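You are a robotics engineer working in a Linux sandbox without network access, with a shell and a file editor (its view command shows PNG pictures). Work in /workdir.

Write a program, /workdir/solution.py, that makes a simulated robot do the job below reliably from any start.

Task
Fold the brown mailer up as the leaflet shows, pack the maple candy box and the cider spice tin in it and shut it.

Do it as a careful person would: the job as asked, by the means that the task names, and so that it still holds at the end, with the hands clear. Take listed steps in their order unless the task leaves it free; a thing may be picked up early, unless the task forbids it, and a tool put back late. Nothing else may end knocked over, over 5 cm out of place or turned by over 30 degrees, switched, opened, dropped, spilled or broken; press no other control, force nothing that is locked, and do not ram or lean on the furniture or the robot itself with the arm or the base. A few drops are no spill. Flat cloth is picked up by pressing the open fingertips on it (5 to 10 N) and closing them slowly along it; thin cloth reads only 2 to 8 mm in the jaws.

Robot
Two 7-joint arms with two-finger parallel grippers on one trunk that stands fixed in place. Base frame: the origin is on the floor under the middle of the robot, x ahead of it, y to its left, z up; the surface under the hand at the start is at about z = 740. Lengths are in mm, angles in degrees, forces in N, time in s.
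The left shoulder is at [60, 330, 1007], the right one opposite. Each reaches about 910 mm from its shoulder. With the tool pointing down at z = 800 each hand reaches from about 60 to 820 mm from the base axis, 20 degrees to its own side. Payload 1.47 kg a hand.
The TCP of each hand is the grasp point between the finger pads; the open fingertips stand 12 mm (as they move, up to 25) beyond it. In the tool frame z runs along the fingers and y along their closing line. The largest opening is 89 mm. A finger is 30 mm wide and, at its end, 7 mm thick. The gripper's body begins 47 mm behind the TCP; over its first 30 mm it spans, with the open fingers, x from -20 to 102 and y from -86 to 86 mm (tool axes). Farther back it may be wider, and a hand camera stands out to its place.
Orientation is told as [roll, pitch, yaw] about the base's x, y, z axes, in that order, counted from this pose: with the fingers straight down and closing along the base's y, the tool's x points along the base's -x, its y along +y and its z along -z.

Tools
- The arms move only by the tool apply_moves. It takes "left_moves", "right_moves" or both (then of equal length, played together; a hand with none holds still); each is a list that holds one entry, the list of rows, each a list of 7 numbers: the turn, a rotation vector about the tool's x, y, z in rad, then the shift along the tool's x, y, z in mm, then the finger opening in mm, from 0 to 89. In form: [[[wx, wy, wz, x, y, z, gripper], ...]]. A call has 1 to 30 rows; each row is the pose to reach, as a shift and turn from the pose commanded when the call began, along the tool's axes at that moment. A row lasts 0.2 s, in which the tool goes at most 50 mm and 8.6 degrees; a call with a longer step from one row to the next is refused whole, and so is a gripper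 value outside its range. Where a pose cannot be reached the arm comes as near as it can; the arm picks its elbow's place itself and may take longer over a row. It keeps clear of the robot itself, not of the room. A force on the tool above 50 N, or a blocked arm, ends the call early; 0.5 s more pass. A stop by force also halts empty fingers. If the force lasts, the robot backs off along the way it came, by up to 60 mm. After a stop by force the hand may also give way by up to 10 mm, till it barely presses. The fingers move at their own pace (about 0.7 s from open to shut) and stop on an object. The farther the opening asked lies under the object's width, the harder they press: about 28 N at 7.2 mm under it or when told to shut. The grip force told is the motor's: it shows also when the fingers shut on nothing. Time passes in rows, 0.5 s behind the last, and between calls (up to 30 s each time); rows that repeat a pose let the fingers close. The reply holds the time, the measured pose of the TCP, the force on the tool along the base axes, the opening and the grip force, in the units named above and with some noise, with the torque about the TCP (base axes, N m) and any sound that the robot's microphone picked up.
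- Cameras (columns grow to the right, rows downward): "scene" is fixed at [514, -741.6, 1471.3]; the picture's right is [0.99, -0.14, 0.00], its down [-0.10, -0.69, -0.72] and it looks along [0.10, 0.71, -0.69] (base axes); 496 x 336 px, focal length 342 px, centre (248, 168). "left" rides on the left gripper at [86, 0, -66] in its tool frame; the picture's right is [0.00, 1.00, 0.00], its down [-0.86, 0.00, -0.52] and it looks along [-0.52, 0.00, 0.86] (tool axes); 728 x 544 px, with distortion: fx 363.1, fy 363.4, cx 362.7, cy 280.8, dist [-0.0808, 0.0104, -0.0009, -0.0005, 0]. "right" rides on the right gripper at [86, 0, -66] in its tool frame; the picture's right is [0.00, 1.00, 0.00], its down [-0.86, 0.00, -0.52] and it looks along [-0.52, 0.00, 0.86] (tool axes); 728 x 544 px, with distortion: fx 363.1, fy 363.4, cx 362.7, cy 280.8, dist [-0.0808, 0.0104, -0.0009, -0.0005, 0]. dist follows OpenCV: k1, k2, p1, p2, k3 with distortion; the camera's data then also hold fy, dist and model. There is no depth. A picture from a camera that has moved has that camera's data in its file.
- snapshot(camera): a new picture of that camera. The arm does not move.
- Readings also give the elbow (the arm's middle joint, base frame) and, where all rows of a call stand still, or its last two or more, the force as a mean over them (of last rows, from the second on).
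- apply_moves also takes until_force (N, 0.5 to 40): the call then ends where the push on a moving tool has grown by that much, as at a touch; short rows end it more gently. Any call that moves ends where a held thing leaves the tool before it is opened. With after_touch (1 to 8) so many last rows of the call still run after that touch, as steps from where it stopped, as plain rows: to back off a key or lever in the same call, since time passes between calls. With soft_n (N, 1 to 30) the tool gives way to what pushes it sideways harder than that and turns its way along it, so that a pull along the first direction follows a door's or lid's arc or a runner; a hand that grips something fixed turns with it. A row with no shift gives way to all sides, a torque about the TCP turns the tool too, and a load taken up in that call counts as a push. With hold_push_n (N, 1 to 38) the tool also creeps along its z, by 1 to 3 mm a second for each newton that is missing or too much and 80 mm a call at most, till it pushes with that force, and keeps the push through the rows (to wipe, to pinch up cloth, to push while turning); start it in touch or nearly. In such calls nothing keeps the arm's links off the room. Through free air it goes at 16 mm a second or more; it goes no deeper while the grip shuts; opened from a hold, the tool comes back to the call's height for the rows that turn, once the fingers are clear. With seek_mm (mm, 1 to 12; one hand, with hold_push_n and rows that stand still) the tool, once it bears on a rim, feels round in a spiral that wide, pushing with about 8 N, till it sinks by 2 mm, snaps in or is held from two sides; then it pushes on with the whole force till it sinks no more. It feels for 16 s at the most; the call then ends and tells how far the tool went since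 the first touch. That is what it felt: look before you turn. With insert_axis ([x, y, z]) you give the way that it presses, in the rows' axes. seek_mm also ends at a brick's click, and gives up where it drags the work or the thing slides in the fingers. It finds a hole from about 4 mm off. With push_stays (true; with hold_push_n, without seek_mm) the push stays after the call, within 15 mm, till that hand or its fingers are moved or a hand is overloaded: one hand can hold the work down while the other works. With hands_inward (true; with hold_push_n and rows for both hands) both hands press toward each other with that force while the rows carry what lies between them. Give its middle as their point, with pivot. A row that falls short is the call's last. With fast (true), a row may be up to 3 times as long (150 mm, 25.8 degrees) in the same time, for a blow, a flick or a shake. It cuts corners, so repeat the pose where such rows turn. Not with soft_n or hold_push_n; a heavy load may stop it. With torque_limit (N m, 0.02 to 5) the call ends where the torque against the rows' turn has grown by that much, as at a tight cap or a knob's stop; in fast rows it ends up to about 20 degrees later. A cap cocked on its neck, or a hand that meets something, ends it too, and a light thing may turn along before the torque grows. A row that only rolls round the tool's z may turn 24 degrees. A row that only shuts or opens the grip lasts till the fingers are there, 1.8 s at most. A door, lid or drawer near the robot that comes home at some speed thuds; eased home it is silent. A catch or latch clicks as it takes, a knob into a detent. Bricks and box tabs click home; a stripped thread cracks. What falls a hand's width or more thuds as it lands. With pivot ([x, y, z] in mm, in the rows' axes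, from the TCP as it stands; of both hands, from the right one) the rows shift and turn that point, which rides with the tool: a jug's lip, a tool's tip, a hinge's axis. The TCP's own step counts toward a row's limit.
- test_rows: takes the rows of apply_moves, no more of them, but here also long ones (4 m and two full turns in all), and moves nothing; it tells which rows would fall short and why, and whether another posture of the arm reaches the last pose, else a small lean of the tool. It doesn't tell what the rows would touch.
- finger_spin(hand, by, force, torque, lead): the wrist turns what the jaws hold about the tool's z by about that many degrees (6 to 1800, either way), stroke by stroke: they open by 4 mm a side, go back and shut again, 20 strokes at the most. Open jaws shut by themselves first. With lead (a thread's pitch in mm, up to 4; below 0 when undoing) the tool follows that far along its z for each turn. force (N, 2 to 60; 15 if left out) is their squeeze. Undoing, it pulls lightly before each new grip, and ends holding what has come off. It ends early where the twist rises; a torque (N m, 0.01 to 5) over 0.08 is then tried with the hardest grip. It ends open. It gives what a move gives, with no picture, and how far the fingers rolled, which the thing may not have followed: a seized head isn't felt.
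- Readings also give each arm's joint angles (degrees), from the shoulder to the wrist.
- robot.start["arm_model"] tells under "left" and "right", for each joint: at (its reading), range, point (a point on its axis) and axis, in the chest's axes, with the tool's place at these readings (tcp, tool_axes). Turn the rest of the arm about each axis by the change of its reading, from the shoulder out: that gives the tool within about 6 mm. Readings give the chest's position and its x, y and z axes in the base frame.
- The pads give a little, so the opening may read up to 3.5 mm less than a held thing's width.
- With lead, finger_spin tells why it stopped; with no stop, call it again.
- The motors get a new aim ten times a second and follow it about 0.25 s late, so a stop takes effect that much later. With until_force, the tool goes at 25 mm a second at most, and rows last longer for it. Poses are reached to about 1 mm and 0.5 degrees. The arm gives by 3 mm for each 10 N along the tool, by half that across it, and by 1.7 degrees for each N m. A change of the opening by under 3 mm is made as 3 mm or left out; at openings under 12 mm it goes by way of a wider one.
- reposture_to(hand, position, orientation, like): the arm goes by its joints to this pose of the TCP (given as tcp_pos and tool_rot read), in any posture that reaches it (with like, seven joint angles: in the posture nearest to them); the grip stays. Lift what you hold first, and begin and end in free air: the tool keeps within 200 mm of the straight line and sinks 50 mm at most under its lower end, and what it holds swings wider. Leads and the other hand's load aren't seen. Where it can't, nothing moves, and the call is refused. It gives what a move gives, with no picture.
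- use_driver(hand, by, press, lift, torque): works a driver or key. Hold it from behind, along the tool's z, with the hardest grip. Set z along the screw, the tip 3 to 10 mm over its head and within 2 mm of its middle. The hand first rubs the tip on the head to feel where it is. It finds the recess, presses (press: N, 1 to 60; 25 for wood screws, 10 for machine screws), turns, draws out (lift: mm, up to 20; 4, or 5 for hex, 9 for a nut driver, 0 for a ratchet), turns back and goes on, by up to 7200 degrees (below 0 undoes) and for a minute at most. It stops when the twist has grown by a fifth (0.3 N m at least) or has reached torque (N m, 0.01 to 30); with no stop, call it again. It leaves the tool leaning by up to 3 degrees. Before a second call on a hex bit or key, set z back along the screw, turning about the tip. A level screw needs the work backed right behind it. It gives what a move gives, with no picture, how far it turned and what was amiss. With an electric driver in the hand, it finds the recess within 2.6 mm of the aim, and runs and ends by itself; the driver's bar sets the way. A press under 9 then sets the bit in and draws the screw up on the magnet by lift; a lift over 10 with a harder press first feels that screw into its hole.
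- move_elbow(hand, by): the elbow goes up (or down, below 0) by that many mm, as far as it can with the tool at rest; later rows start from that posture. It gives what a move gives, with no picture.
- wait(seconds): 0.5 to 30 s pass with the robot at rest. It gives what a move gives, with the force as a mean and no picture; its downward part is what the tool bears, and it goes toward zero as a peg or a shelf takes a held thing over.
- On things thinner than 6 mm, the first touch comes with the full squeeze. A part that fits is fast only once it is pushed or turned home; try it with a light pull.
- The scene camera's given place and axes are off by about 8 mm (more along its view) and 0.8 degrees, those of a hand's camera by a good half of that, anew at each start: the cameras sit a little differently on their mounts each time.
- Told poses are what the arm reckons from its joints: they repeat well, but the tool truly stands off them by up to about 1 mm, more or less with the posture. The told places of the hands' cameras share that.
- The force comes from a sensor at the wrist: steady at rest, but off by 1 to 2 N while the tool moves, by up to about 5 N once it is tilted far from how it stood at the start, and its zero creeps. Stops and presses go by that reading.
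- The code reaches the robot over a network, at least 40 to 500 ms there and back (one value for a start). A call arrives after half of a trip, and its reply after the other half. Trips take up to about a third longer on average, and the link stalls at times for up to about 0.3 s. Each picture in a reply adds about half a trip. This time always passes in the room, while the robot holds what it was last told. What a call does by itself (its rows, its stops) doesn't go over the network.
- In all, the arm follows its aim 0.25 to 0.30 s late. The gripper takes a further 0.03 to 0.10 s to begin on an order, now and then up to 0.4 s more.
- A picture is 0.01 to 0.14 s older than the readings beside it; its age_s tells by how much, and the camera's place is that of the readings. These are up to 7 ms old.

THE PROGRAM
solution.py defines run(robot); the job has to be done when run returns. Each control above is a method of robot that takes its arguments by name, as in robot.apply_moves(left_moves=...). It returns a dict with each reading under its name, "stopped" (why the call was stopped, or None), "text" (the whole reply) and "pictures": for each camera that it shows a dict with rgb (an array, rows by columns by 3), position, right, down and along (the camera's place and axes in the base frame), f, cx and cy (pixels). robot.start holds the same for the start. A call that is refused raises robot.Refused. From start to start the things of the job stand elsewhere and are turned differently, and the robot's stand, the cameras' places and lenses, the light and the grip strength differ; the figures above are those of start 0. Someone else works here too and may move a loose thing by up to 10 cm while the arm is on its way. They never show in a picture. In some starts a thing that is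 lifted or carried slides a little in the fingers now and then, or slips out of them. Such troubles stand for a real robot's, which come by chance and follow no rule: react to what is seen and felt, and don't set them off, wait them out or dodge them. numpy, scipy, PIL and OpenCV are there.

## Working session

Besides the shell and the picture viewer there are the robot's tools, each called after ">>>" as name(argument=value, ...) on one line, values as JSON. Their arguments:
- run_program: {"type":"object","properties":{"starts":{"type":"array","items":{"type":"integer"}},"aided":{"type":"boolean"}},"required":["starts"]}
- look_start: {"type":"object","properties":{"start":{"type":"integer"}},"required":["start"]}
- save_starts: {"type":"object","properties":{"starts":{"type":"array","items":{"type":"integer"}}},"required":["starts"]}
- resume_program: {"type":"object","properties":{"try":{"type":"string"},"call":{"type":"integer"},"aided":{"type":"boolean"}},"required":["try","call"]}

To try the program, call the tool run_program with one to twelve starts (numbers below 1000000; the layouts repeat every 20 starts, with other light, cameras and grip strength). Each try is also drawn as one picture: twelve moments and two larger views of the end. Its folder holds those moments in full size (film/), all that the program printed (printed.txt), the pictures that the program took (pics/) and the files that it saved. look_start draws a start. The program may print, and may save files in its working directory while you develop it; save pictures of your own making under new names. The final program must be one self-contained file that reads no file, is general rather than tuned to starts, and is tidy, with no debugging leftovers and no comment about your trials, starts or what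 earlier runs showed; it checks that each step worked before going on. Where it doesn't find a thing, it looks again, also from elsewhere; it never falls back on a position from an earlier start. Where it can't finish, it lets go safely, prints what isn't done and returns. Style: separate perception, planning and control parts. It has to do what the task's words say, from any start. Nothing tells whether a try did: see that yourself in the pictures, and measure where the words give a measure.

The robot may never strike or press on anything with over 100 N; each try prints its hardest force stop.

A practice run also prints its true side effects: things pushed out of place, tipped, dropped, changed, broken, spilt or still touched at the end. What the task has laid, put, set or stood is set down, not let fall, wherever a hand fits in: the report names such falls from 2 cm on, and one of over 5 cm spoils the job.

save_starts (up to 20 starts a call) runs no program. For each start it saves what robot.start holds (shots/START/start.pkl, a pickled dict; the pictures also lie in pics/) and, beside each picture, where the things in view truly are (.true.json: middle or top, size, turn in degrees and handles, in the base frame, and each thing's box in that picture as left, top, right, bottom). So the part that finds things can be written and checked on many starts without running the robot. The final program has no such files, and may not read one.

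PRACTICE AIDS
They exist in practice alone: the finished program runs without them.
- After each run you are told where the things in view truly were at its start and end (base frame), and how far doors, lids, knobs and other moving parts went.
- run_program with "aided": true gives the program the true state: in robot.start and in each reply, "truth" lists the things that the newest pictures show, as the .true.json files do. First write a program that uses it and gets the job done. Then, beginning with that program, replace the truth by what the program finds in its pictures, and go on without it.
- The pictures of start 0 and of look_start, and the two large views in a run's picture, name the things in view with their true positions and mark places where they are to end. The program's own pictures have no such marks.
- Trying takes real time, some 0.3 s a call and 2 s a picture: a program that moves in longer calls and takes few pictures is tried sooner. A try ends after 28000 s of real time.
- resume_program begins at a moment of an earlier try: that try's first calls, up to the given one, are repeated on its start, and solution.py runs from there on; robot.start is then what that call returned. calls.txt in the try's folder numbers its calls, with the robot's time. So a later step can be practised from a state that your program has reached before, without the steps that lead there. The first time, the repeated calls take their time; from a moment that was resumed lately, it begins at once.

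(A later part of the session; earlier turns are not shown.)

```bash
cd /workdir; cat src/a_geometry.py src/d_control.py
```

```text
"""Fold a one-piece card mailer, pack a candy box and a spice tin in it and shut it.

The flat blank is slid to the table's front edge, so that fingers can get under its panels. One hand then pins
the mailer while the other folds. Card springs back, so each crease is bent well past its angle and held there.

Parts: geometry (frames, the mailer's panels), perception (the hand cameras), planning (waypoints, no side
effects), control (the arms) and the job (the steps with their checks).

The mailer's frame has u toward its lid, v to its left and w up from the table top. Units: mm, degrees, N, s.
"""
import itertools
import math
import re
from collections import namedtuple

import cv2
import numpy as np
from scipy.spatial.transform import Rotation

# ======================================================================================================================
# Geometry
# ======================================================================================================================

X, Y, Z = np.eye(3)
HANDS = ("left", "right")
SIDE = {"left": 1, "right": -1}
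OTHER = {"left": "right", "right": "left"}
TOOL_DOWN = np.diag([-1.0, 1.0, -1.0])
NOMINAL_TABLE_Z = 740.0


class Trouble(Exception):
    """A step did not go as planned."""


def vec(*values):
    return np.array(values, float)


def sind(angle):
    return math.sin(math.radians(angle))


def cosd(angle):
    return math.cos(math.radians(angle))


def turn(axis, angle):
    """The rotation matrix about a unit axis."""
    x, y, z = axis
    cross = np.array([[0.0, -z, y], [z, 0.0, -x], [-y, x, 0.0]])
    return np.eye(3) + sind(angle) * cross + (1 - cosd(angle)) * cross @ cross


def turn_between(first, second):
    """The rotation vector (rad) from one orientation to another, in the first one's axes."""
    return Rotation.from_matrix(first.T @ second).as_rotvec()


def wrap(angle, period=360.0):
    return (angle + period / 2) % period - period / 2


class Frame:
    """An upright frame on the table top."""

    def __init__(self, x, y, z, yaw):
        self.origin, self.yaw, self.axes = vec(x, y, z), float(yaw), turn(Z, yaw)

    def to_base(self, points):
        return self.origin + np.asarray(points, float) @ self.axes.T

    def to_local(self, points):
        return (np.asarray(points, float) - self.origin) @ self.axes

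    def moved(self, du, dv, dyaw=0.0):
        return Frame(*self.to_base((du, dv, 0)), self.yaw + dyaw)

    def blend(self, other, share):
        return Frame(*(self.origin + share * (other.origin - self.origin)), self.yaw + share * (other.yaw - self.yaw))

    def near(self, other, distance, angle):
        return np.linalg.norm((self.origin - other.origin)[:2]) <= distance and abs(self.yaw - other.yaw) <= angle


CARD = 3.0
HALF_DEPTH, HALF_WIDTH, WALL, WALL_TOP, LID = 54.0, 98.0, 59.0, 7.0, 104.0
EAR_HINGE, EAR_END, STRIP_EDGE, WING_HINGE = 95.0, 145.0, 55.5, 87.5
LID_HINGE_W = WALL + CARD / 2
RIM_W = WALL + CARD

Panel = namedtuple("Panel", "parent hinge axis outline")


def make_panels():
    """The panels of the flat blank: convex outlines in (u, v), each hinged on its parent."""
    def both_sides(half):
        return half + [(u, -v) for u, v in reversed(half)]

    panels = {
        "floor": (None, (0, 0), (0, 1), both_sides([(-54, 98), (54, 98)])),
        "front": ("floor", (-54, 0), (0, 1), both_sides([(-113, 95), (-54, 95)])),
        "back": ("floor", (54, 0), (0, -1), both_sides([(54, 95), (113, 95)])),
        "lid": ("back", (113, 0), (0, -1), both_sides([(113, 87.5), (217, 87.5)])),
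        "flap": ("lid", (217, 0), (0, -1), both_sides([(217, 82.5), (252, 82.5), (264, 76), (270, 63)])),
    }
    ear = [(57, 95), (57, 145), (95, 145), (110, 119), (111, 95)]
    wing = [(115, 87.5), (210.5, 87.5), (192.5, 136.7), (159, 136.7), (133, 119), (120, 103)]
    for hand, s in SIDE.items():
        for name, parent, hinge, outline in (
                ("front ear", "front", 95, [(-u, v) for u, v in ear]),
                ("back ear", "back", 95, ear),
                ("outer", "floor", 98, [(-55.5, 98), (55.5, 98), (55.5, 157), (-55.5, 157)]),
                ("top", f"{hand} outer", 157, [(-53, 157), (53, 157), (53, 164), (-53, 164)]),
                ("inner", f"{hand} top", 164, [(-51.5, 164), (51.5, 164), (48.3, 221.5), (-48.3, 221.5)]),
                ("wing", "lid", 87.5, wing)):
            panels[f"{hand} {name}"] = (parent, (0, s * hinge), (s, 0), [(u, s * v) for u, v in outline])
    for name, (parent, hinge, axis, outline) in panels.items():
        outline = np.array(outline, float)
        if cv2.contourArea(outline.astype(np.float32), oriented=True) < 0:
            outline = outline[::-1]
        panels[name] = Panel(parent, vec(*hinge, CARD / 2), vec(*axis, 0), outline)
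    return panels


PANELS = make_panels()


def panel_poses(angles):
    """Each panel's (rotation, shift) from the flat blank to the mailer's frame, at these fold angles."""
    poses = {}
    for name, panel in PANELS.items():
        rotation, shift = poses.get(panel.parent, (np.eye(3), np.zeros(3)))
        fold = turn(panel.axis, angles.get(name, 0.0))
        poses[name] = (rotation @ fold, shift + rotation @ (panel.hinge - fold @ panel.hinge))
    return poses


Item = namedtuple("Item", "name length width height")
CANDY = Item("maple candy box", 110.0, 55.0, 16.0)
TIN = Item("cider spice tin", 85.0, 52.0, 16.0)


# ======================================================================================================================
# Control
# ======================================================================================================================

class ArmModel:
    """An arm's kinematics, to choose its posture."""

    def __init__(self, start, hand):
        model = start["arm_model"][hand]
        chest, axes = vec(*start["chest position"]), np.array(start["chest axes"], float)
        self.zero, self.range = vec(*model["at"]), np.array(model["range"], float)
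        self.points = np.array(model["point"]) @ axes + chest
        self.axes = np.array(model["axis"]) @ axes
        self.axes /= np.linalg.norm(self.axes, axis=1)[:, None]
        self.tcp = vec(*model["tcp"]) @ axes + chest
        self.tool = Rotation.from_matrix((np.array(model["tool_axes"]) @ axes).T).as_matrix()

    def forward(self, joints):
        rotation, shift, points, axes = np.eye(3), np.zeros(3), [], []
        for point, axis, angle in zip(self.points, self.axes, joints - self.zero):
            points.append(rotation @ point + shift)
            axes.append(rotation @ axis)
            joint = turn(axis, angle)
            rotation, shift = rotation @ joint, shift + rotation @ (point - joint @ point)
        return rotation @ self.tcp + shift, rotation @ self.tool, np.array(points), np.array(axes)

    def solve(self, waypoint, seed):
        """Joint angles near the seed that reach the waypoint, or None."""
        joints = seed
        for k in range(60):
            position, rotation, points, axes = self.forward(joints)
            error = np.r_[(waypoint.position - position) / 300, rotation @ turn_between(rotation, waypoint.rotation)]
            jacobian = np.vstack([np.cross(axes, position - points).T / 300, axes.T])
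            inverse = jacobian.T @ np.linalg.inv(jacobian @ jacobian.T + 1e-3 * np.eye(6))
            step = inverse @ error
            if k < 45:
                step += 0.3 * (np.eye(7) - inverse @ jacobian) @ np.radians(seed - joints)
            step *= min(1.0, 0.3 / (np.abs(step).max() + 1e-9))
            joints = np.clip(joints + np.degrees(step), self.range[:, 0] + 3, self.range[:, 1] - 3)
        return joints if np.linalg.norm(error) < 0.005 else None

    def posture(self, waypoint):
        """The posture at a waypoint with the elbow up, the wrist bent down and the joints off their limits."""
        def strain(joints):
            margin = np.minimum(joints - self.range[:, 0], self.range[:, 1] - joints).min()
            return (300 * (joints[5] < 5) + np.abs(joints[[2, 4, 6]]) @ (1, 0.3, 0.2) + 2 * max(0, 25 - margin))

        reach = waypoint.position - self.points[0]
        heading = math.degrees(math.atan2(reach[1], reach[0])) * self.axes[0][2]
        wrists = ((0, 70, -120), (0, 70, 0), (0, 70, 120), (80, 80, -90), (-80, 80, 90), (80, 80, 90),
                  (-80, 80, -90), (50, 60, -130), (-50, 60, -130))
        found = [self.solve(waypoint, vec(heading, 10, 0, 110, *wrist)) for wrist in wrists]
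        return min((joints for joints in found if joints is not None), key=strain, default=None)


class Arms:
    """Moves both hands through waypoints and keeps track of what they were told and what they feel."""

    def __init__(self, robot):
        self.robot, self.reading = robot, robot.start
        self.models = {hand: ArmModel(robot.start, hand) for hand in HANDS}
        self.aim = {hand: Waypoint(*self.pose(hand), min(89.0, max(0.0, self.width(hand)))) for hand in HANDS}
        self.presses, self.loads = {}, {}
        self.clicks = 0

    def pose(self, hand):
        rotation = Rotation.from_euler("xyz", self.reading[f"{hand}_tool_rot"], degrees=True).as_matrix()
        return vec(*self.reading[f"{hand}_tcp_pos"]), rotation @ TOOL_DOWN

    def tips(self, hand):
        position, rotation = self.pose(hand)
        return position + finger_reach(self.width(hand)) * rotation[:, 2]

    def width(self, hand):
        return float(self.reading[f"{hand}_gripper_width"])

    def force(self, hand):
        return vec(*self.reading[f"{hand}_force"])

    def call(self, control, **arguments):
        try:
            self.reading = getattr(self.robot, control)(**arguments)
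        except self.robot.Refused as refusal:
            raise Trouble(f"{control} was refused: {refusal}") from refusal
        heard = [line for line in self.reading["text"].split("\n") if "heard" in line]
        self.clicks += sum(line.count("click") for line in heard)
        return self.reading["stopped"]

    def resync(self, hand):
        self.aim[hand] = Waypoint(*self.pose(hand), self.aim[hand].gap)

    def steps(self, hand, waypoints):
        """The waypoints cut into steps of one row each."""
        last, steps = self.aim[hand], []
        for waypoint in waypoints:
            goal = Waypoint(*(old if new is None else new for new, old in zip(waypoint, last)))
            shift, twist = goal.position - last.position, turn_between(last.rotation, goal.rotation)
            count = max(1, math.ceil(max(np.linalg.norm(shift) / goal.speed,
                                         math.degrees(np.linalg.norm(twist)) / 7.5) - 1e-6))
            steps += [Waypoint(last.position + share * shift,
                               last.rotation @ Rotation.from_rotvec(share * twist).as_matrix(),
                               last.gap + share * (goal.gap - last.gap)) for share in np.arange(1, count + 1) / count]
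            last = goal
        return steps

    def rows(self, hand, steps):
        position, rotation = self.aim[hand][:2]
        return [[*turn_between(rotation, step.rotation).tolist(), *((step.position - position) @ rotation).tolist(),
                 float(step.gap)] for step in steps]

    def move(self, hand, *waypoints, **options):
        return self.move_hands({hand: waypoints}, **options)

    def move_hands(self, paths, **options):
        """Play waypoints for one or both hands. True if the move ended at a touch that was asked for."""
        steps = {hand: self.steps(hand, waypoints) for hand, waypoints in paths.items()}
        length = max(map(len, steps.values()))
        steps = {hand: path + path[-1:] * (length - len(path)) for hand, path in steps.items()}
        done = false_alarms = 0
        while done < length:
            batch = {hand: path[done:done + 30] for hand, path in steps.items()}
            stopped = self.call("apply_moves", **{f"{hand}_moves": [self.rows(hand, path)]
                                                  for hand, path in batch.items()}, **options)
            self.check_loads()
            if not stopped:
                done += 30
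                for hand, path in batch.items():
                    self.aim[hand] = path[-1]
                    self.check_arrival(hand, pushing="hold_push_n" in options)
                continue
            row = re.search(r"in row (\d+)", self.reading["text"])
            row = int(row.group(1)) - 1 if row else 0
            for hand, path in batch.items():
                self.aim[hand] = Waypoint(*self.pose(hand), path[min(row, len(path) - 1)].gap)
            touched = "until_force" in options and "as was asked" in stopped
            if not touched and ("left the tool" not in stopped or false_alarms >= 3):
                raise Trouble(f"a move was stopped: {stopped}")
            for hand in set(self.presses) - set(paths):
                self.resync(hand)
                self.press(hand, self.presses[hand][1])
            if touched:
                return True
            done, false_alarms = done + row, false_alarms + 1
        return False

    def check_loads(self):
        """Fingers that carry a load keep the opening at which they took it."""
        for hand, width in list(self.loads.items()):
            if self.width(hand) < width - 2.5:
                del self.loads[hand]
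                self.resync(hand)
                raise Trouble(f"the load slipped out of the {hand} hand")

    def check_arrival(self, hand, pushing):
        position, rotation = self.pose(hand)
        miss = np.linalg.norm(position - self.aim[hand].position) - 0.6 * np.linalg.norm(self.force(hand))
        twist = math.degrees(np.linalg.norm(turn_between(rotation, self.aim[hand].rotation)))
        if pushing or miss > 3 or twist > 3:
            self.resync(hand)
        if not pushing and (miss > 10 or twist > 8):
            raise Trouble(f"the {hand} hand fell short of its aim")

    def swing(self, hand, waypoint):
        """Go to a waypoint in free air by the joints, into a posture from which the next moves are easy."""
        aim = self.aim[hand]
        if (np.linalg.norm(waypoint.position - aim.position) < 50
                and np.linalg.norm(turn_between(aim.rotation, waypoint.rotation)) < 0.2):
            self.move(hand, waypoint)
            return
        posture = self.models[hand].posture(waypoint)
        if posture is None:
            raise Trouble(f"a pose is out of the {hand} arm's reach")
        orientation = Rotation.from_matrix(waypoint.rotation @ TOOL_DOWN).as_euler("xyz", degrees=True)
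        stopped = self.call("reposture_to", hand=hand, position=waypoint.position.tolist(),
                            orientation=orientation.tolist(), like=posture.tolist())
        self.resync(hand)
        if stopped:
            raise Trouble(f"a swing was stopped: {stopped}")
        if abs(waypoint.gap - aim.gap) > 1:
            self.move(hand, fingers(waypoint.gap))

    def press(self, hand, force):
        """Press down from touch and keep pressing. Aiming toward the shoulder offsets the arm's outward give."""
        inward = (self.models[hand].points[0] - self.aim[hand].position) * (1, 1, 0)
        way = 0.6 * inward / np.linalg.norm(inward) - Z
        way /= np.linalg.norm(way)
        self.presses[hand] = (way, force)
        self.move(hand, *[STAY] * 4, hold_push_n=float(-force * way[2]), push_stays=True,
                  insert_axis=(way @ self.aim[hand].rotation).tolist())
        if self.force(hand)[2] < force / 2:
            raise Trouble(f"the {hand} hand found nothing to press on")

    def let_up(self, hand):
        if hand in self.presses:
            way, _ = self.presses.pop(hand)
            eased = self.aim[hand].position - 9 * way
            steps = self.steps(hand, [Waypoint(eased, speed=4), Waypoint(eased + 14 * Z, speed=7)])
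            self.call("apply_moves", **{f"{hand}_moves": [self.rows(hand, steps)]})
            self.resync(hand)

    def rise(self, hand, height, speed=40.0):
        """Lift the fingertips to at least that height."""
        lift = height - self.tips(hand)[2]
        if lift > 1:
            self.move(hand, shifted(self.aim[hand], lift * Z, speed))

    def draw_down(self, hand, distance):
        """Lower a hand that far against a drag, making up for the arm's give."""
        goal = self.pose(hand)[0][2] - distance
        for _ in range(7):
            left_to_go = self.pose(hand)[0][2] - goal
            if left_to_go > 0.7:
                self.move(hand, shifted(self.aim[hand], -(0.6 * left_to_go + 0.4) * Z, 3), STAY)

    def ease(self, hand):
        """Take the downward push off a hand, which stays at its height."""
        self.move(hand, shifted(self.aim[hand], (self.pose(hand)[0] - self.aim[hand].position)[2] * Z, 4), STAY)

    def wait(self, seconds):
        self.call("wait", seconds=seconds)

    def picture(self, hand):
        return self.robot.snapshot(camera=hand)["pictures"][hand]
```

```bash
cd /workdir; cat src/c_planning.py
```

```text
# ======================================================================================================================
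# Planning
# ======================================================================================================================

# A pose of the TCP with the finger opening and the speed toward it in mm a row. None keeps what was there.
Waypoint = namedtuple("Waypoint", "position rotation gap speed", defaults=(None, None, None, 40.0))
STAY = Waypoint()

OVERHANG = 27.0  # The floor's middle lies this far behind the table's edge while the walls are folded.
BOX_PLACE = (80.0, -20.0)  # Where the formed box is packed and shut, in the frame of the table's edge.


def fingers(gap):
    return Waypoint(gap=gap)


def shifted(waypoint, shift, speed=40.0):
    return waypoint._replace(position=waypoint.position + shift, speed=speed)


def finger_reach(gap):
    """How far the fingertips stand beyond the TCP."""
    return float(np.interp(gap, [0, 15, 30, 45, 60, 75, 89], [23.8, 24.3, 24.1, 22.8, 20.4, 16.6, 11.5]))


def upright(yaw=0.0, pitch=0.0, lean=0.0):
    """Fingers down. At yaw 0 they close along v; pitch tips the hand toward the robot and lean toward the left."""
    return turn(X, -lean) @ turn(Y, -pitch) @ turn(Z, yaw) @ TOOL_DOWN


def pointing(heading, slope, camera_side):
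    """Fingers along a heading (0 is u, 90 is v) and sloping down, with the camera toward the given side."""
    along = vec(cosd(heading) * cosd(slope), sind(heading) * cosd(slope), -sind(slope))
    side = camera_side - along * (along @ camera_side)
    side /= np.linalg.norm(side)
    return np.column_stack([side, np.cross(along, side), along])


def tips_at(frame, point, rotation, gap=0.0, speed=40.0):
    """The waypoint that puts the middle between the fingertips at a point of the frame."""
    rotation = frame.axes @ rotation
    return Waypoint(frame.to_base(point) - finger_reach(gap) * rotation[:, 2], rotation, gap, speed)


def contact(rotation, push, gap=0.0, finger=0):
    """From the middle between the tips to where they first meet a face that they push.

    Finger 1 or -1 means that finger alone (on the tool's +y or -y side), 0 means both.
    """
    corners = np.array([(x, side * (gap / 2 + y), z) for side in ([finger] if finger else [1, -1])
                        for x in (-15, 15) for y, z in ((0, 0), (7, 0), (12, -6))]) @ rotation.T
    depth = corners @ push
    return corners[depth > depth.max() - 1.2].mean(0)


def push_at(frame, point, push, rotation, speed=40.0):
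    """The waypoint at which the shut fingers touch a face at this point."""
    return tips_at(frame, vec(*point) - contact(rotation, push), rotation, 0.0, speed)


def look_pose(frame, hand, outward=False):
    """Beside and above the mailer, with the camera toward the robot or outward."""
    s = SIDE[hand]
    if outward:
        return tips_at(frame, (10, s * 175, 180), upright(-s * 90))
    return tips_at(frame, (-10, s * 155, 200), upright(s * 10))


def profile_pose(frame):
    """The right hand's camera sees the box from its side, low down, against the table."""
    return tips_at(frame, (-40, -235, 85), upright(-90, 0, -72))


# ---- Sliding the blank ---------------------------------------------------------------------------------------------

def cage_corners(frame, goal, flat=True):
    """Where each hand's fingers push a side strip: in its corner with an ear, or near its end once a wall is up.

    For a wide turn, two diagonal corners cage the blank; the front one is taken on the side that lies farther on
    the table. Else each hand takes the corner from which it pushes its side the way that it has to go.
    """
    if abs(frame.yaw - goal.yaw) > 8:
        ends = {hand: s if frame.yaw > goal.yaw else -s for hand, s in SIDE.items()}
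    else:
        ends = {hand: 1 if frame.to_local(goal.to_base((0, s * 160, 0)))[0] < 0 else -1 for hand, s in SIDE.items()}
    corner = vec(STRIP_EDGE + 7.5, EAR_END + 15.5) if flat else vec(58, 200)
    return {hand: corner * (ends[hand], s) for hand, s in SIDE.items()}


def cage_pose(frame, corner, clearance, height, speed=40.0):
    way = np.sign(corner)
    return tips_at(frame, (*(corner + clearance * way), height), upright(-way[1] * 90), 0.0, speed)


def slide_frames(frame, goal):
    count = int(max(np.linalg.norm(goal.origin - frame.origin) / 12, abs(goal.yaw - frame.yaw) / 3)) + 1
    return [frame.blend(goal, k / count) for k in range(count + 1)]


def room_for_slide(frame, goal, item, place):
    """How far an item stays from the blank and the fingers, leaving out what only moves away from it."""
    tips = [corner + 12 * np.sign(corner) + vec((-14, -17), (14, -17), (14, 17), (-14, 17))
            for corner in cage_corners(frame, goal).values()]
    room = np.inf
    for outlines in ([panel.outline for panel in PANELS.values()], tips):
        points = np.vstack([np.linspace(outline, np.roll(outline, -1, 0), 8).reshape(-1, 2) for outline in outlines])
        points = np.column_stack([points, np.zeros(len(points))])
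        local = np.array([place.to_local(step.to_base(points)) for step in slide_frames(frame, goal)])
        gaps = np.linalg.norm(np.maximum(np.abs(local[..., :2]) - (item.length / 2, item.width / 2), 0), axis=2).min(1)
        if outlines is tips or gaps.min() < max(gaps[0] - 2, 2):
            room = min(room, gaps.min())
    return room


def work_place(frame, table_edge, places):
    """Where to fold, near the robot's middle, and the items that are in the way there."""
    def in_the_way(goal):
        return [item for item, place in places.items() if room_for_slide(frame, goal, item, place) < 10]

    goals = [table_edge.moved(OVERHANG, v) for v in sorted(range(-70, 51, 10), key=lambda v: abs(v + 10))]
    goal = min(goals, key=lambda goal: len(in_the_way(goal)))
    return goal, in_the_way(goal)


def parking_place(frame, goal, item, place):
    """The nearest place farther out where an item is clear of the slide."""
    s = np.sign(goal.to_local(place.origin)[1])
    for distance in range(30, 200, 10):
        spot = Frame(*(place.origin + s * distance * goal.axes[:, 1]), place.yaw)
        if room_for_slide(frame, goal, item, spot) > 35:
            break
    return spot


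# ---- Back and front wall -------------------------------------------------------------------------------------------

LEANING = upright(-90, pitch=40)
HOLDING = upright(0, pitch=4)


def leaning_press(frame, u, height, speed=40.0):
    """The left hand leans toward the robot, so that the back wall can be folded over toward it."""
    return push_at(frame, (u, 20, height), -Z, LEANING, speed)


def back_pusher(frame, angle, radius, heading, slope, v=-70.0, speed=25.0):
    """The right hand's shut fingers come from the side and push the back wall, or the lid on it, from below."""
    push = vec(-sind(angle), 0, cosd(angle))
    point = vec(HALF_DEPTH + radius * cosd(angle), v, CARD / 2 + radius * sind(angle)) - CARD / 2 * push
    over = max(angle, 90)
    return push_at(frame, point, push, pointing(heading, slope, vec(sind(over), 0, -cosd(over))), speed)


def back_wall_paths(frame):
    """Up by the tuck flap, down along the lid to the wall and over; and the way back."""
    fold = [(22, 190, 91, 22), (30, 190, 93, 18), (40, 190, 95, 15), (50, 190, 97, 15), (60, 190, 100, 15),
            (70, 190, 103, 15), (80, 190, 106, 15), (88, 190, 108, 15), (88, 120, 108, 17), (90, 70, 108, 20),
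            (92, 46, 108, 23), (105, 46, 106, 24), (120, 46, 106, 27), (130, 46, 106, 30), (141, 46, 106, 32)]
    back = [(120, 48, 108, 27), (100, 50, 108, 22), (80, 54, 108, 21), (60, 64, 108, 21), (55, 75, 108, 21, -175)]
    return [back_pusher(frame, *pose) for pose in fold], [back_pusher(frame, *pose) for pose in back]


def front_wall_paths(frame):
    """The left hand's fingers hook under the overhanging front wall and fold it over; and the way back."""
    rotation, v = upright(-90, pitch=37), 60

    def pusher(angle, radius):
        push = vec(sind(angle), 0, cosd(angle))
        point = vec(-HALF_DEPTH - radius * cosd(angle), v, CARD / 2 + radius * sind(angle)) - CARD / 2 * push
        return push_at(frame, point, push, rotation, 20)

    hook = [push_at(frame, (u, v, w), Z, rotation) for u, w in ((-130, 110), (-130, 30), (-126, -22), (-100, -22))]
    fold = [pusher(angle, 46) for angle in (0, 15, 30, 45, 60, 75, 90, 105, 120, 130, 137)]
    return hook + fold, [pusher(angle, 48) for angle in (120, 100, 80, 60)] + [hook[0]]


def ear_paths(frame, hand, wall, wall_angle):
    """The fingers come from the side and sweep an ear round to the inside of its wall; and the way back.

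    At first the wall gives way to the push. As the ear turns, the hand swings toward the robot and dips its camera,
    which keeps both off the lid's wing.
    """
    s, way, name = SIDE[hand], 1 if wall == "back" else -1, f"{hand} {wall} ear"

    def pusher(angle, radius, give=0.0, swing=1.0, clearance=0.0):
        heading = 94 - 26 * swing if wall == "back" else 84
        rotation = pointing(-s * heading, 31 - 4 * swing, X - 0.38 * swing * Z)
        pose, shift = panel_poses({wall: wall_angle + give, name: angle})[name]
        point = pose @ vec(way * (HALF_DEPTH + 36 - 5 * swing), s * (EAR_HINGE + radius), -clearance) + shift
        return tips_at(frame, point - contact(rotation, pose[:, 2] * (1, 1, 0)) * (1, 1, 0), rotation, 0.0, 15)

    start = pusher(0, 39, 0, 0, clearance=14)
    fold = [shifted(start, frame.axes @ vec(0, s * 50, 10)), start]
    fold += [pusher(*pose) for pose in ((0, 39, 0, 0), (20, 39, 12, 0.6), (40, 39, 14), (60, 38, 12), (80, 35, 6),
                                        (100, 32), (120, 31), (140, 31), (152, 31), (163, 31))]
    back = [pusher(*pose) for pose in ((140, 34), (120, 36), (100, 38), (80, 42), (60, 50))]
    return fold, back + [tips_at(frame, (0, s * 180, 48), frame.axes.T @ back[-1].rotation)]


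def straightening_path(frame, angles, front):
    """The right hand nudges the back wall upright by the tuck flap, and the front wall too if that is asked."""
    rotation, shift = panel_poses(angles)["flap"]
    u, _, top = rotation @ vec(268, 0, 0) + shift
    points = [(20, -175, 255, 40), (u + 45, -125, 255, 40), (u + 45, -62, 240, 40), (u + 45, -62, top - 28, 40),
              (72, -62, 185, 20), (135, -62, 185, 15), (135, -62, 245, 40), (-40, -90, 245, 40)]
    if front:
        points += [(-110, -62, 130, 40), (-110, -62, 42, 40), (-70, -62, 42, 10), (-98, -62, 42, 8)]
    return [tips_at(frame, point[:3], upright(), 0.0, point[3]) for point in points]


# ---- Side walls ----------------------------------------------------------------------------------------------------

EAR_DROP = 0.94  # How far the end of a folded ear sinks for each degree that its wall rises.


def strip_point(outer, roll, radius):
    """A point on the inner wall's underside and its normal, as (distance out, w), with the strip rolled so far."""
    def way(angle):
        return vec(cosd(angle), sind(angle))

    inner = outer + 2 * roll
    normal = way(inner + 90)
    point = vec(HALF_WIDTH, CARD / 2) + WALL * way(outer) + WALL_TOP * way(outer + roll) + radius * way(inner)
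    return point - CARD / 2 * normal, normal


def side_rotation(hand, lean, yaw):
    return upright(SIDE[hand] * yaw, 4 + lean / 8, SIDE[hand] * lean)


def strip_pusher(frame, hand, outer, roll, u, lean, yaw, gap=0.0, radius=42.0, speed=20.0):
    """The fingers push the end of a side strip; when they are open, the one nearer the box's middle does."""
    s, rotation = SIDE[hand], side_rotation(hand, lean, yaw)
    (out, w), (push_out, push_w) = strip_point(outer, roll, radius)
    offset = contact(rotation, vec(0, s * push_out, push_w), gap, -s if gap else 0) * (0, 1, 1)
    return tips_at(frame, vec(u, s * out, w) - offset, rotation, gap, speed)


def strip_lift_path(frame, hand, table_edge):
    """Hook under the part of a side strip that overhangs the table and lift it."""
    s, rotation = SIDE[hand], side_rotation(hand, 40, 99)
    u = -table_edge.to_local(frame.to_base((0, s * 215, 0)))[0] - 15
    hook = [push_at(frame, (u, s * v, w), Z, rotation) for v, w in ((236, 125), (236, 60), (236, -10), (208, -10))]
    lift = [(0, 0, u, 40, 99), (12, 3, u, 40, 99), (24, 5, u + 8, 40, 95), (36, 6, -28, 40, 90),
            (48, 6, -18, 38, 90), (60, 6, -12, 32, 90)]
    return hook + [strip_pusher(frame, hand, *pose) for pose in lift]


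def strip_crease_path(frame, hand):
    """Crease the outer wall's foot and leave the strip, which then stands half up."""
    up = [(75, 6, -10, 25, 90), (84, 6, -10, 20, 90), (90, 6, -10, 16, 90)]
    down = [(75, 4, -8, 22, 90), (60, 2, -6, 28, 90), (42, 0, -4, 32, 90), (28, 0, -4, 32, 90)]
    path = [strip_pusher(frame, hand, *pose) for pose in up] + [STAY] * 8
    path += [strip_pusher(frame, hand, *pose) for pose in down]
    return path + [shifted(path[-1], frame.axes @ vec(0, SIDE[hand] * 35, 25))]


def strip_return_path(frame, hand):
    """Get under a strip that stands half up."""
    under = strip_pusher(frame, hand, 25, 0, -4, 32, 90)
    return [shifted(under, frame.axes @ vec(0, SIDE[hand] * 35, w)) for w in (90, 15)] + [under]


def strip_regrip_path(frame, hand, outer):
    """Straddle a strip that has sprung back curled and stand it up again."""
    s, gap = SIDE[hand], 52.0

    def straddle(angle, lean, clearance, height):
        wall = turn(X, s * (angle - 90))
        rotation = wall @ turn(X, -s * lean) @ HOLDING
        outer_tip = vec(0, s * HALF_WIDTH, CARD / 2) + wall @ vec(-4, s * (CARD / 2 + clearance), height)
        return tips_at(frame, outer_tip - s * gap / 2 * rotation[:, 1], rotation, gap, 12)

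    poses = [(outer, 5, 30, 150), (outer, 12, 14, 90), (outer, 15, 12, 44), (outer, 15, 0, 44), (65, 15, 0, 44),
             (78, 15, 0, 44), (90, 15, 0, 44), (90, 0, 1, 44)]
    return [straddle(*pose) for pose in poses if pose[0] >= outer]


def ear_grip_path(frame, wall_lean):
    """The left hand takes the ends of both left ears; pulling them down stands the front and back wall upright."""
    height = 10 + EAR_DROP * wall_lean
    return [tips_at(frame, (0, 64, 76), HOLDING), tips_at(frame, (1, 96, 76), HOLDING, 40),
            tips_at(frame, (1, 96, height), HOLDING, 40, 20),
            tips_at(frame, (0, EAR_HINGE, height), HOLDING, 0.0, 4)] + [STAY] * 3


def strip_roll_paths(frame, hand):
    """Stand the outer wall up and roll the strip over it; then straddle the wall and pinch it shut at its foot."""
    s = SIDE[hand]
    over = [(60, 4, -8, 28, 90), (75, 6, -6, 22, 90), (84, 6, -6, 14, 85), (88, 6, -8, 8, 70), (88, 6, -8, 5, 50),
            (88, 6, -8, 3, 25), (88, 6, -8, 0, 0), (89, 15, -6, 0, 0), (89, 25, -6, 0, 0), (89, 35, -6, 0, 0),
            (89, 45, -6, 0, 0)]
    straddle = [strip_pusher(frame, hand, 90, roll, -4, 0, 0, outside - strip_point(90, roll, radius)[0][0], radius, 6)
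                for roll, radius, outside in ((45, 42, 116), (52, 42, 116), (60, 42, 114), (62, 42, 104),
                                              (68, 45, 102), (74, 50, 101))]
    pinch = [tips_at(frame, (-4, s * (99.7 - gap / 2), 9), HOLDING, gap, 2) for gap in (32, 22, 16, 9)]
    return [strip_pusher(frame, hand, *pose) for pose in over], straddle, pinch + [fingers(0)] + [STAY] * 3


def wall_top_pose(frame, hand, height, gap=0.0, speed=40.0):
    return tips_at(frame, (-4, SIDE[hand] * 94.8, height), HOLDING, gap, speed)


# ---- Lid -----------------------------------------------------------------------------------------------------------

def wing_paths(frame, hand):
    """With the lid upright, one open finger sweeps a wing round and both pinch it onto the lid; and the way back."""
    s = SIDE[hand]
    rotation = upright(s * 90, 0, s * 70)

    def pusher(angle, behind=None, radius=37.0):
        push = vec(-cosd(angle), -s * sind(angle), 0)
        point = vec(HALF_DEPTH - radius * sind(angle), s * (WING_HINGE + radius * cosd(angle)), 122) - CARD / 2 * push
        gap = 62.0 if behind is None else min(62.0, behind - point[0])
        offset = contact(rotation, push, gap, s)
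        return tips_at(frame, point - (offset[0], offset[1], 10), rotation, gap, 15)

    start = pusher(-25)
    fold = [shifted(start, frame.axes @ vec(0, s * 70, 60)), shifted(start, frame.axes @ vec(0, s * 40, 0)), start]
    fold += [pusher(angle) for angle in (0, 20, 40, 60, 80, 95)]
    fold += [pusher(*pose) for pose in ((105, 64), (120, 58), (135, 56.5), (150, 56), (165, 55.5))]
    back = [pusher(*pose) for pose in ((150, 66), (130, 66, 38), (110, 66, 39), (90, None, 40), (70, None, 46))]
    return fold, back + [tips_at(frame, (20, s * 195, 155), rotation, 62)]


def flap_paths(frame, lid_angle):
    """The right hand takes the tuck flap from above and swings the lid back under it, which bends the flap."""
    def grip(back, gap=0.0, above=14.0, v=-45.0, speed=15.0):
        tilt = max(back, 0) * 17 / 95
        hinge = vec(HALF_DEPTH + LID * sind(back), v, LID_HINGE_W + LID * cosd(back))
        return tips_at(frame, hinge + above * vec(-sind(tilt), 0, cosd(tilt)), upright(90, tilt), gap, speed)

    take = [grip(-lid_angle, 0, 110, -135, 40), grip(-lid_angle, 60, 75, speed=40), grip(-lid_angle, 60, speed=25),
            grip(-lid_angle)] + [STAY] * 3
    fold = [grip(back) for back in (10, 20, 30, 40, 50, 60, 70, 80, 88, 95)]
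    back = [grip(back) for back in (85, 75, 65, 54)] + [grip(54, 40), STAY, grip(54, 40, 100, speed=25)]
    return take, fold, back


RIM_HOLDING = turn(Y, -12) @ upright(-90, 0, 9)


def rim_press(frame, height, speed=40.0):
    """The left fingertips on the outer edge of the left wall's top, clear of the lid as it comes down."""
    return tips_at(frame, (-28, 108, height), RIM_HOLDING, 0.0, speed)


def lid_point(opening, behind):
    """The point on the lid's outer face that lies so far behind the flap's crease, with the lid open so far."""
    return (vec(HALF_DEPTH, -25, LID_HINGE_W) + (LID - behind) * vec(-cosd(opening), 0, sind(opening))
            + CARD / 2 * vec(sind(opening), 0, cosd(opening)))


def lid_pusher(frame, opening, behind, tilt, gap, speed=20.0):
    """The rear one of the open fingers pushes the lid. With tilt the hand leans away from the robot."""
    rotation, slant = upright(90, -tilt), 90 - opening + tilt
    point = lid_point(opening, behind) + rotation[:, 1] * (gap / 2 + behind * sind(min(slant, 0)))
    point += vec(sind(opening), 0, cosd(opening)) * 7 * max(0.0, -cosd(slant))
    return tips_at(frame, point, rotation, gap, speed)


def corner_grip(frame, opening, flap, below):
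    """One fingertip on the lid and one on the tuck flap set the angles of both."""
    slope = opening - flap
    hinge = vec(HALF_DEPTH - LID * cosd(opening), -25, LID_HINGE_W + LID * sind(opening))
    front = hinge + below * vec(-cosd(slope), 0, sind(slope)) + CARD / 2 * vec(sind(slope), 0, cosd(slope))
    span = front - lid_point(opening, 40)
    tilt = math.degrees(math.atan2(span[2], -span[0]))
    return tips_at(frame, front - span / 2, upright(90, -tilt), np.linalg.norm(span), 8)


def closing_paths(frame, lid_angle):
    """Swing the lid forward, bend the flap in behind the front wall, then let go of the flap and push the lid home."""
    openings = (60, 75, 90, 100, 115, 130, 145)
    behind_tilt_gap = ((40, 40, 35, 27, 17, 9, 4), (30, 24, 19, 17, 14, 10, 6), (85, 85, 85, 80, 70, 62, 58))
    swing = [lid_pusher(frame, opening, *(np.interp(opening, openings, values) for values in behind_tilt_gap))
             for opening in np.linspace(max(90 - lid_angle, 60), 60, 8)]
    start = shifted(swing[0], frame.axes @ vec(17, 0, 0), 20)
    above = tips_at(frame, (frame.to_local(start.position)[0] - 30, -90, 260), upright(90), start.gap)
    forward = [above, shifted(start, 75 * Z), start, *swing]
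    tuck = [corner_grip(frame, *pose) for pose in ((58, 64, 32), (50, 76, 32), (44, 90, 30), (38, 104, 28),
                                                   (35, 116, 26), (28, 116, 26), (23, 113, 26), (19, 109, 26))]
    home = [lid_pusher(frame, *pose, speed=4) for pose in ((18, 40, -22, 46), (16, 40, -8, 50), (13, 38, 6, 52),
                                                          (7, 36, 12, 52), (0, 34, 12, 52), (-3, 34, 12, 52))]
    return forward, tuck, home


# ---- Packing -------------------------------------------------------------------------------------------------------

GRIP_HEIGHT = 5.0  # The fingertips' height above an item's underside.
WIDE_OPEN, SQUEEZE = 84.0, 8.0


def item_pose(place, item, hand, height, gap, speed=40.0):
    """Across an item, at the one of its two yaws that the wrist reaches, with the tips that high once they grip."""
    s = SIDE[hand]
    yaw = s * 125 + wrap(place.yaw - s * 125, 180)
    return tips_at(place, (0, 0, height), upright(yaw - place.yaw), item.width, speed)._replace(gap=gap)


def box_pose(frame, item, hand, point, gap, speed=40.0):
    """With a held item lying along the mailer."""
    return tips_at(frame, point, upright(SIDE[hand] * 90), item.width, speed)._replace(gap=gap)


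def packing_path(frame, item, hand, place, level):
    """Carry an item low over the table, lift it over the side wall and lower it as far as the fingers fit in."""
    gap, beside = item.width - SQUEEZE, SIDE[hand] * 200
    points = [(-10, beside, 24, 25), (-10, beside, 82, 20), (-10, 0, 82, 25), (2, 0, 76, 15), (2, 0, 45, 15),
              (2, 0, max(18.0, level + GRIP_HEIGHT + 0.5), 4)]
    return [item_pose(place, item, hand, 24, gap, 10)] + [box_pose(frame, item, hand, point, gap, speed)
                                                          for *point, speed in points]
```

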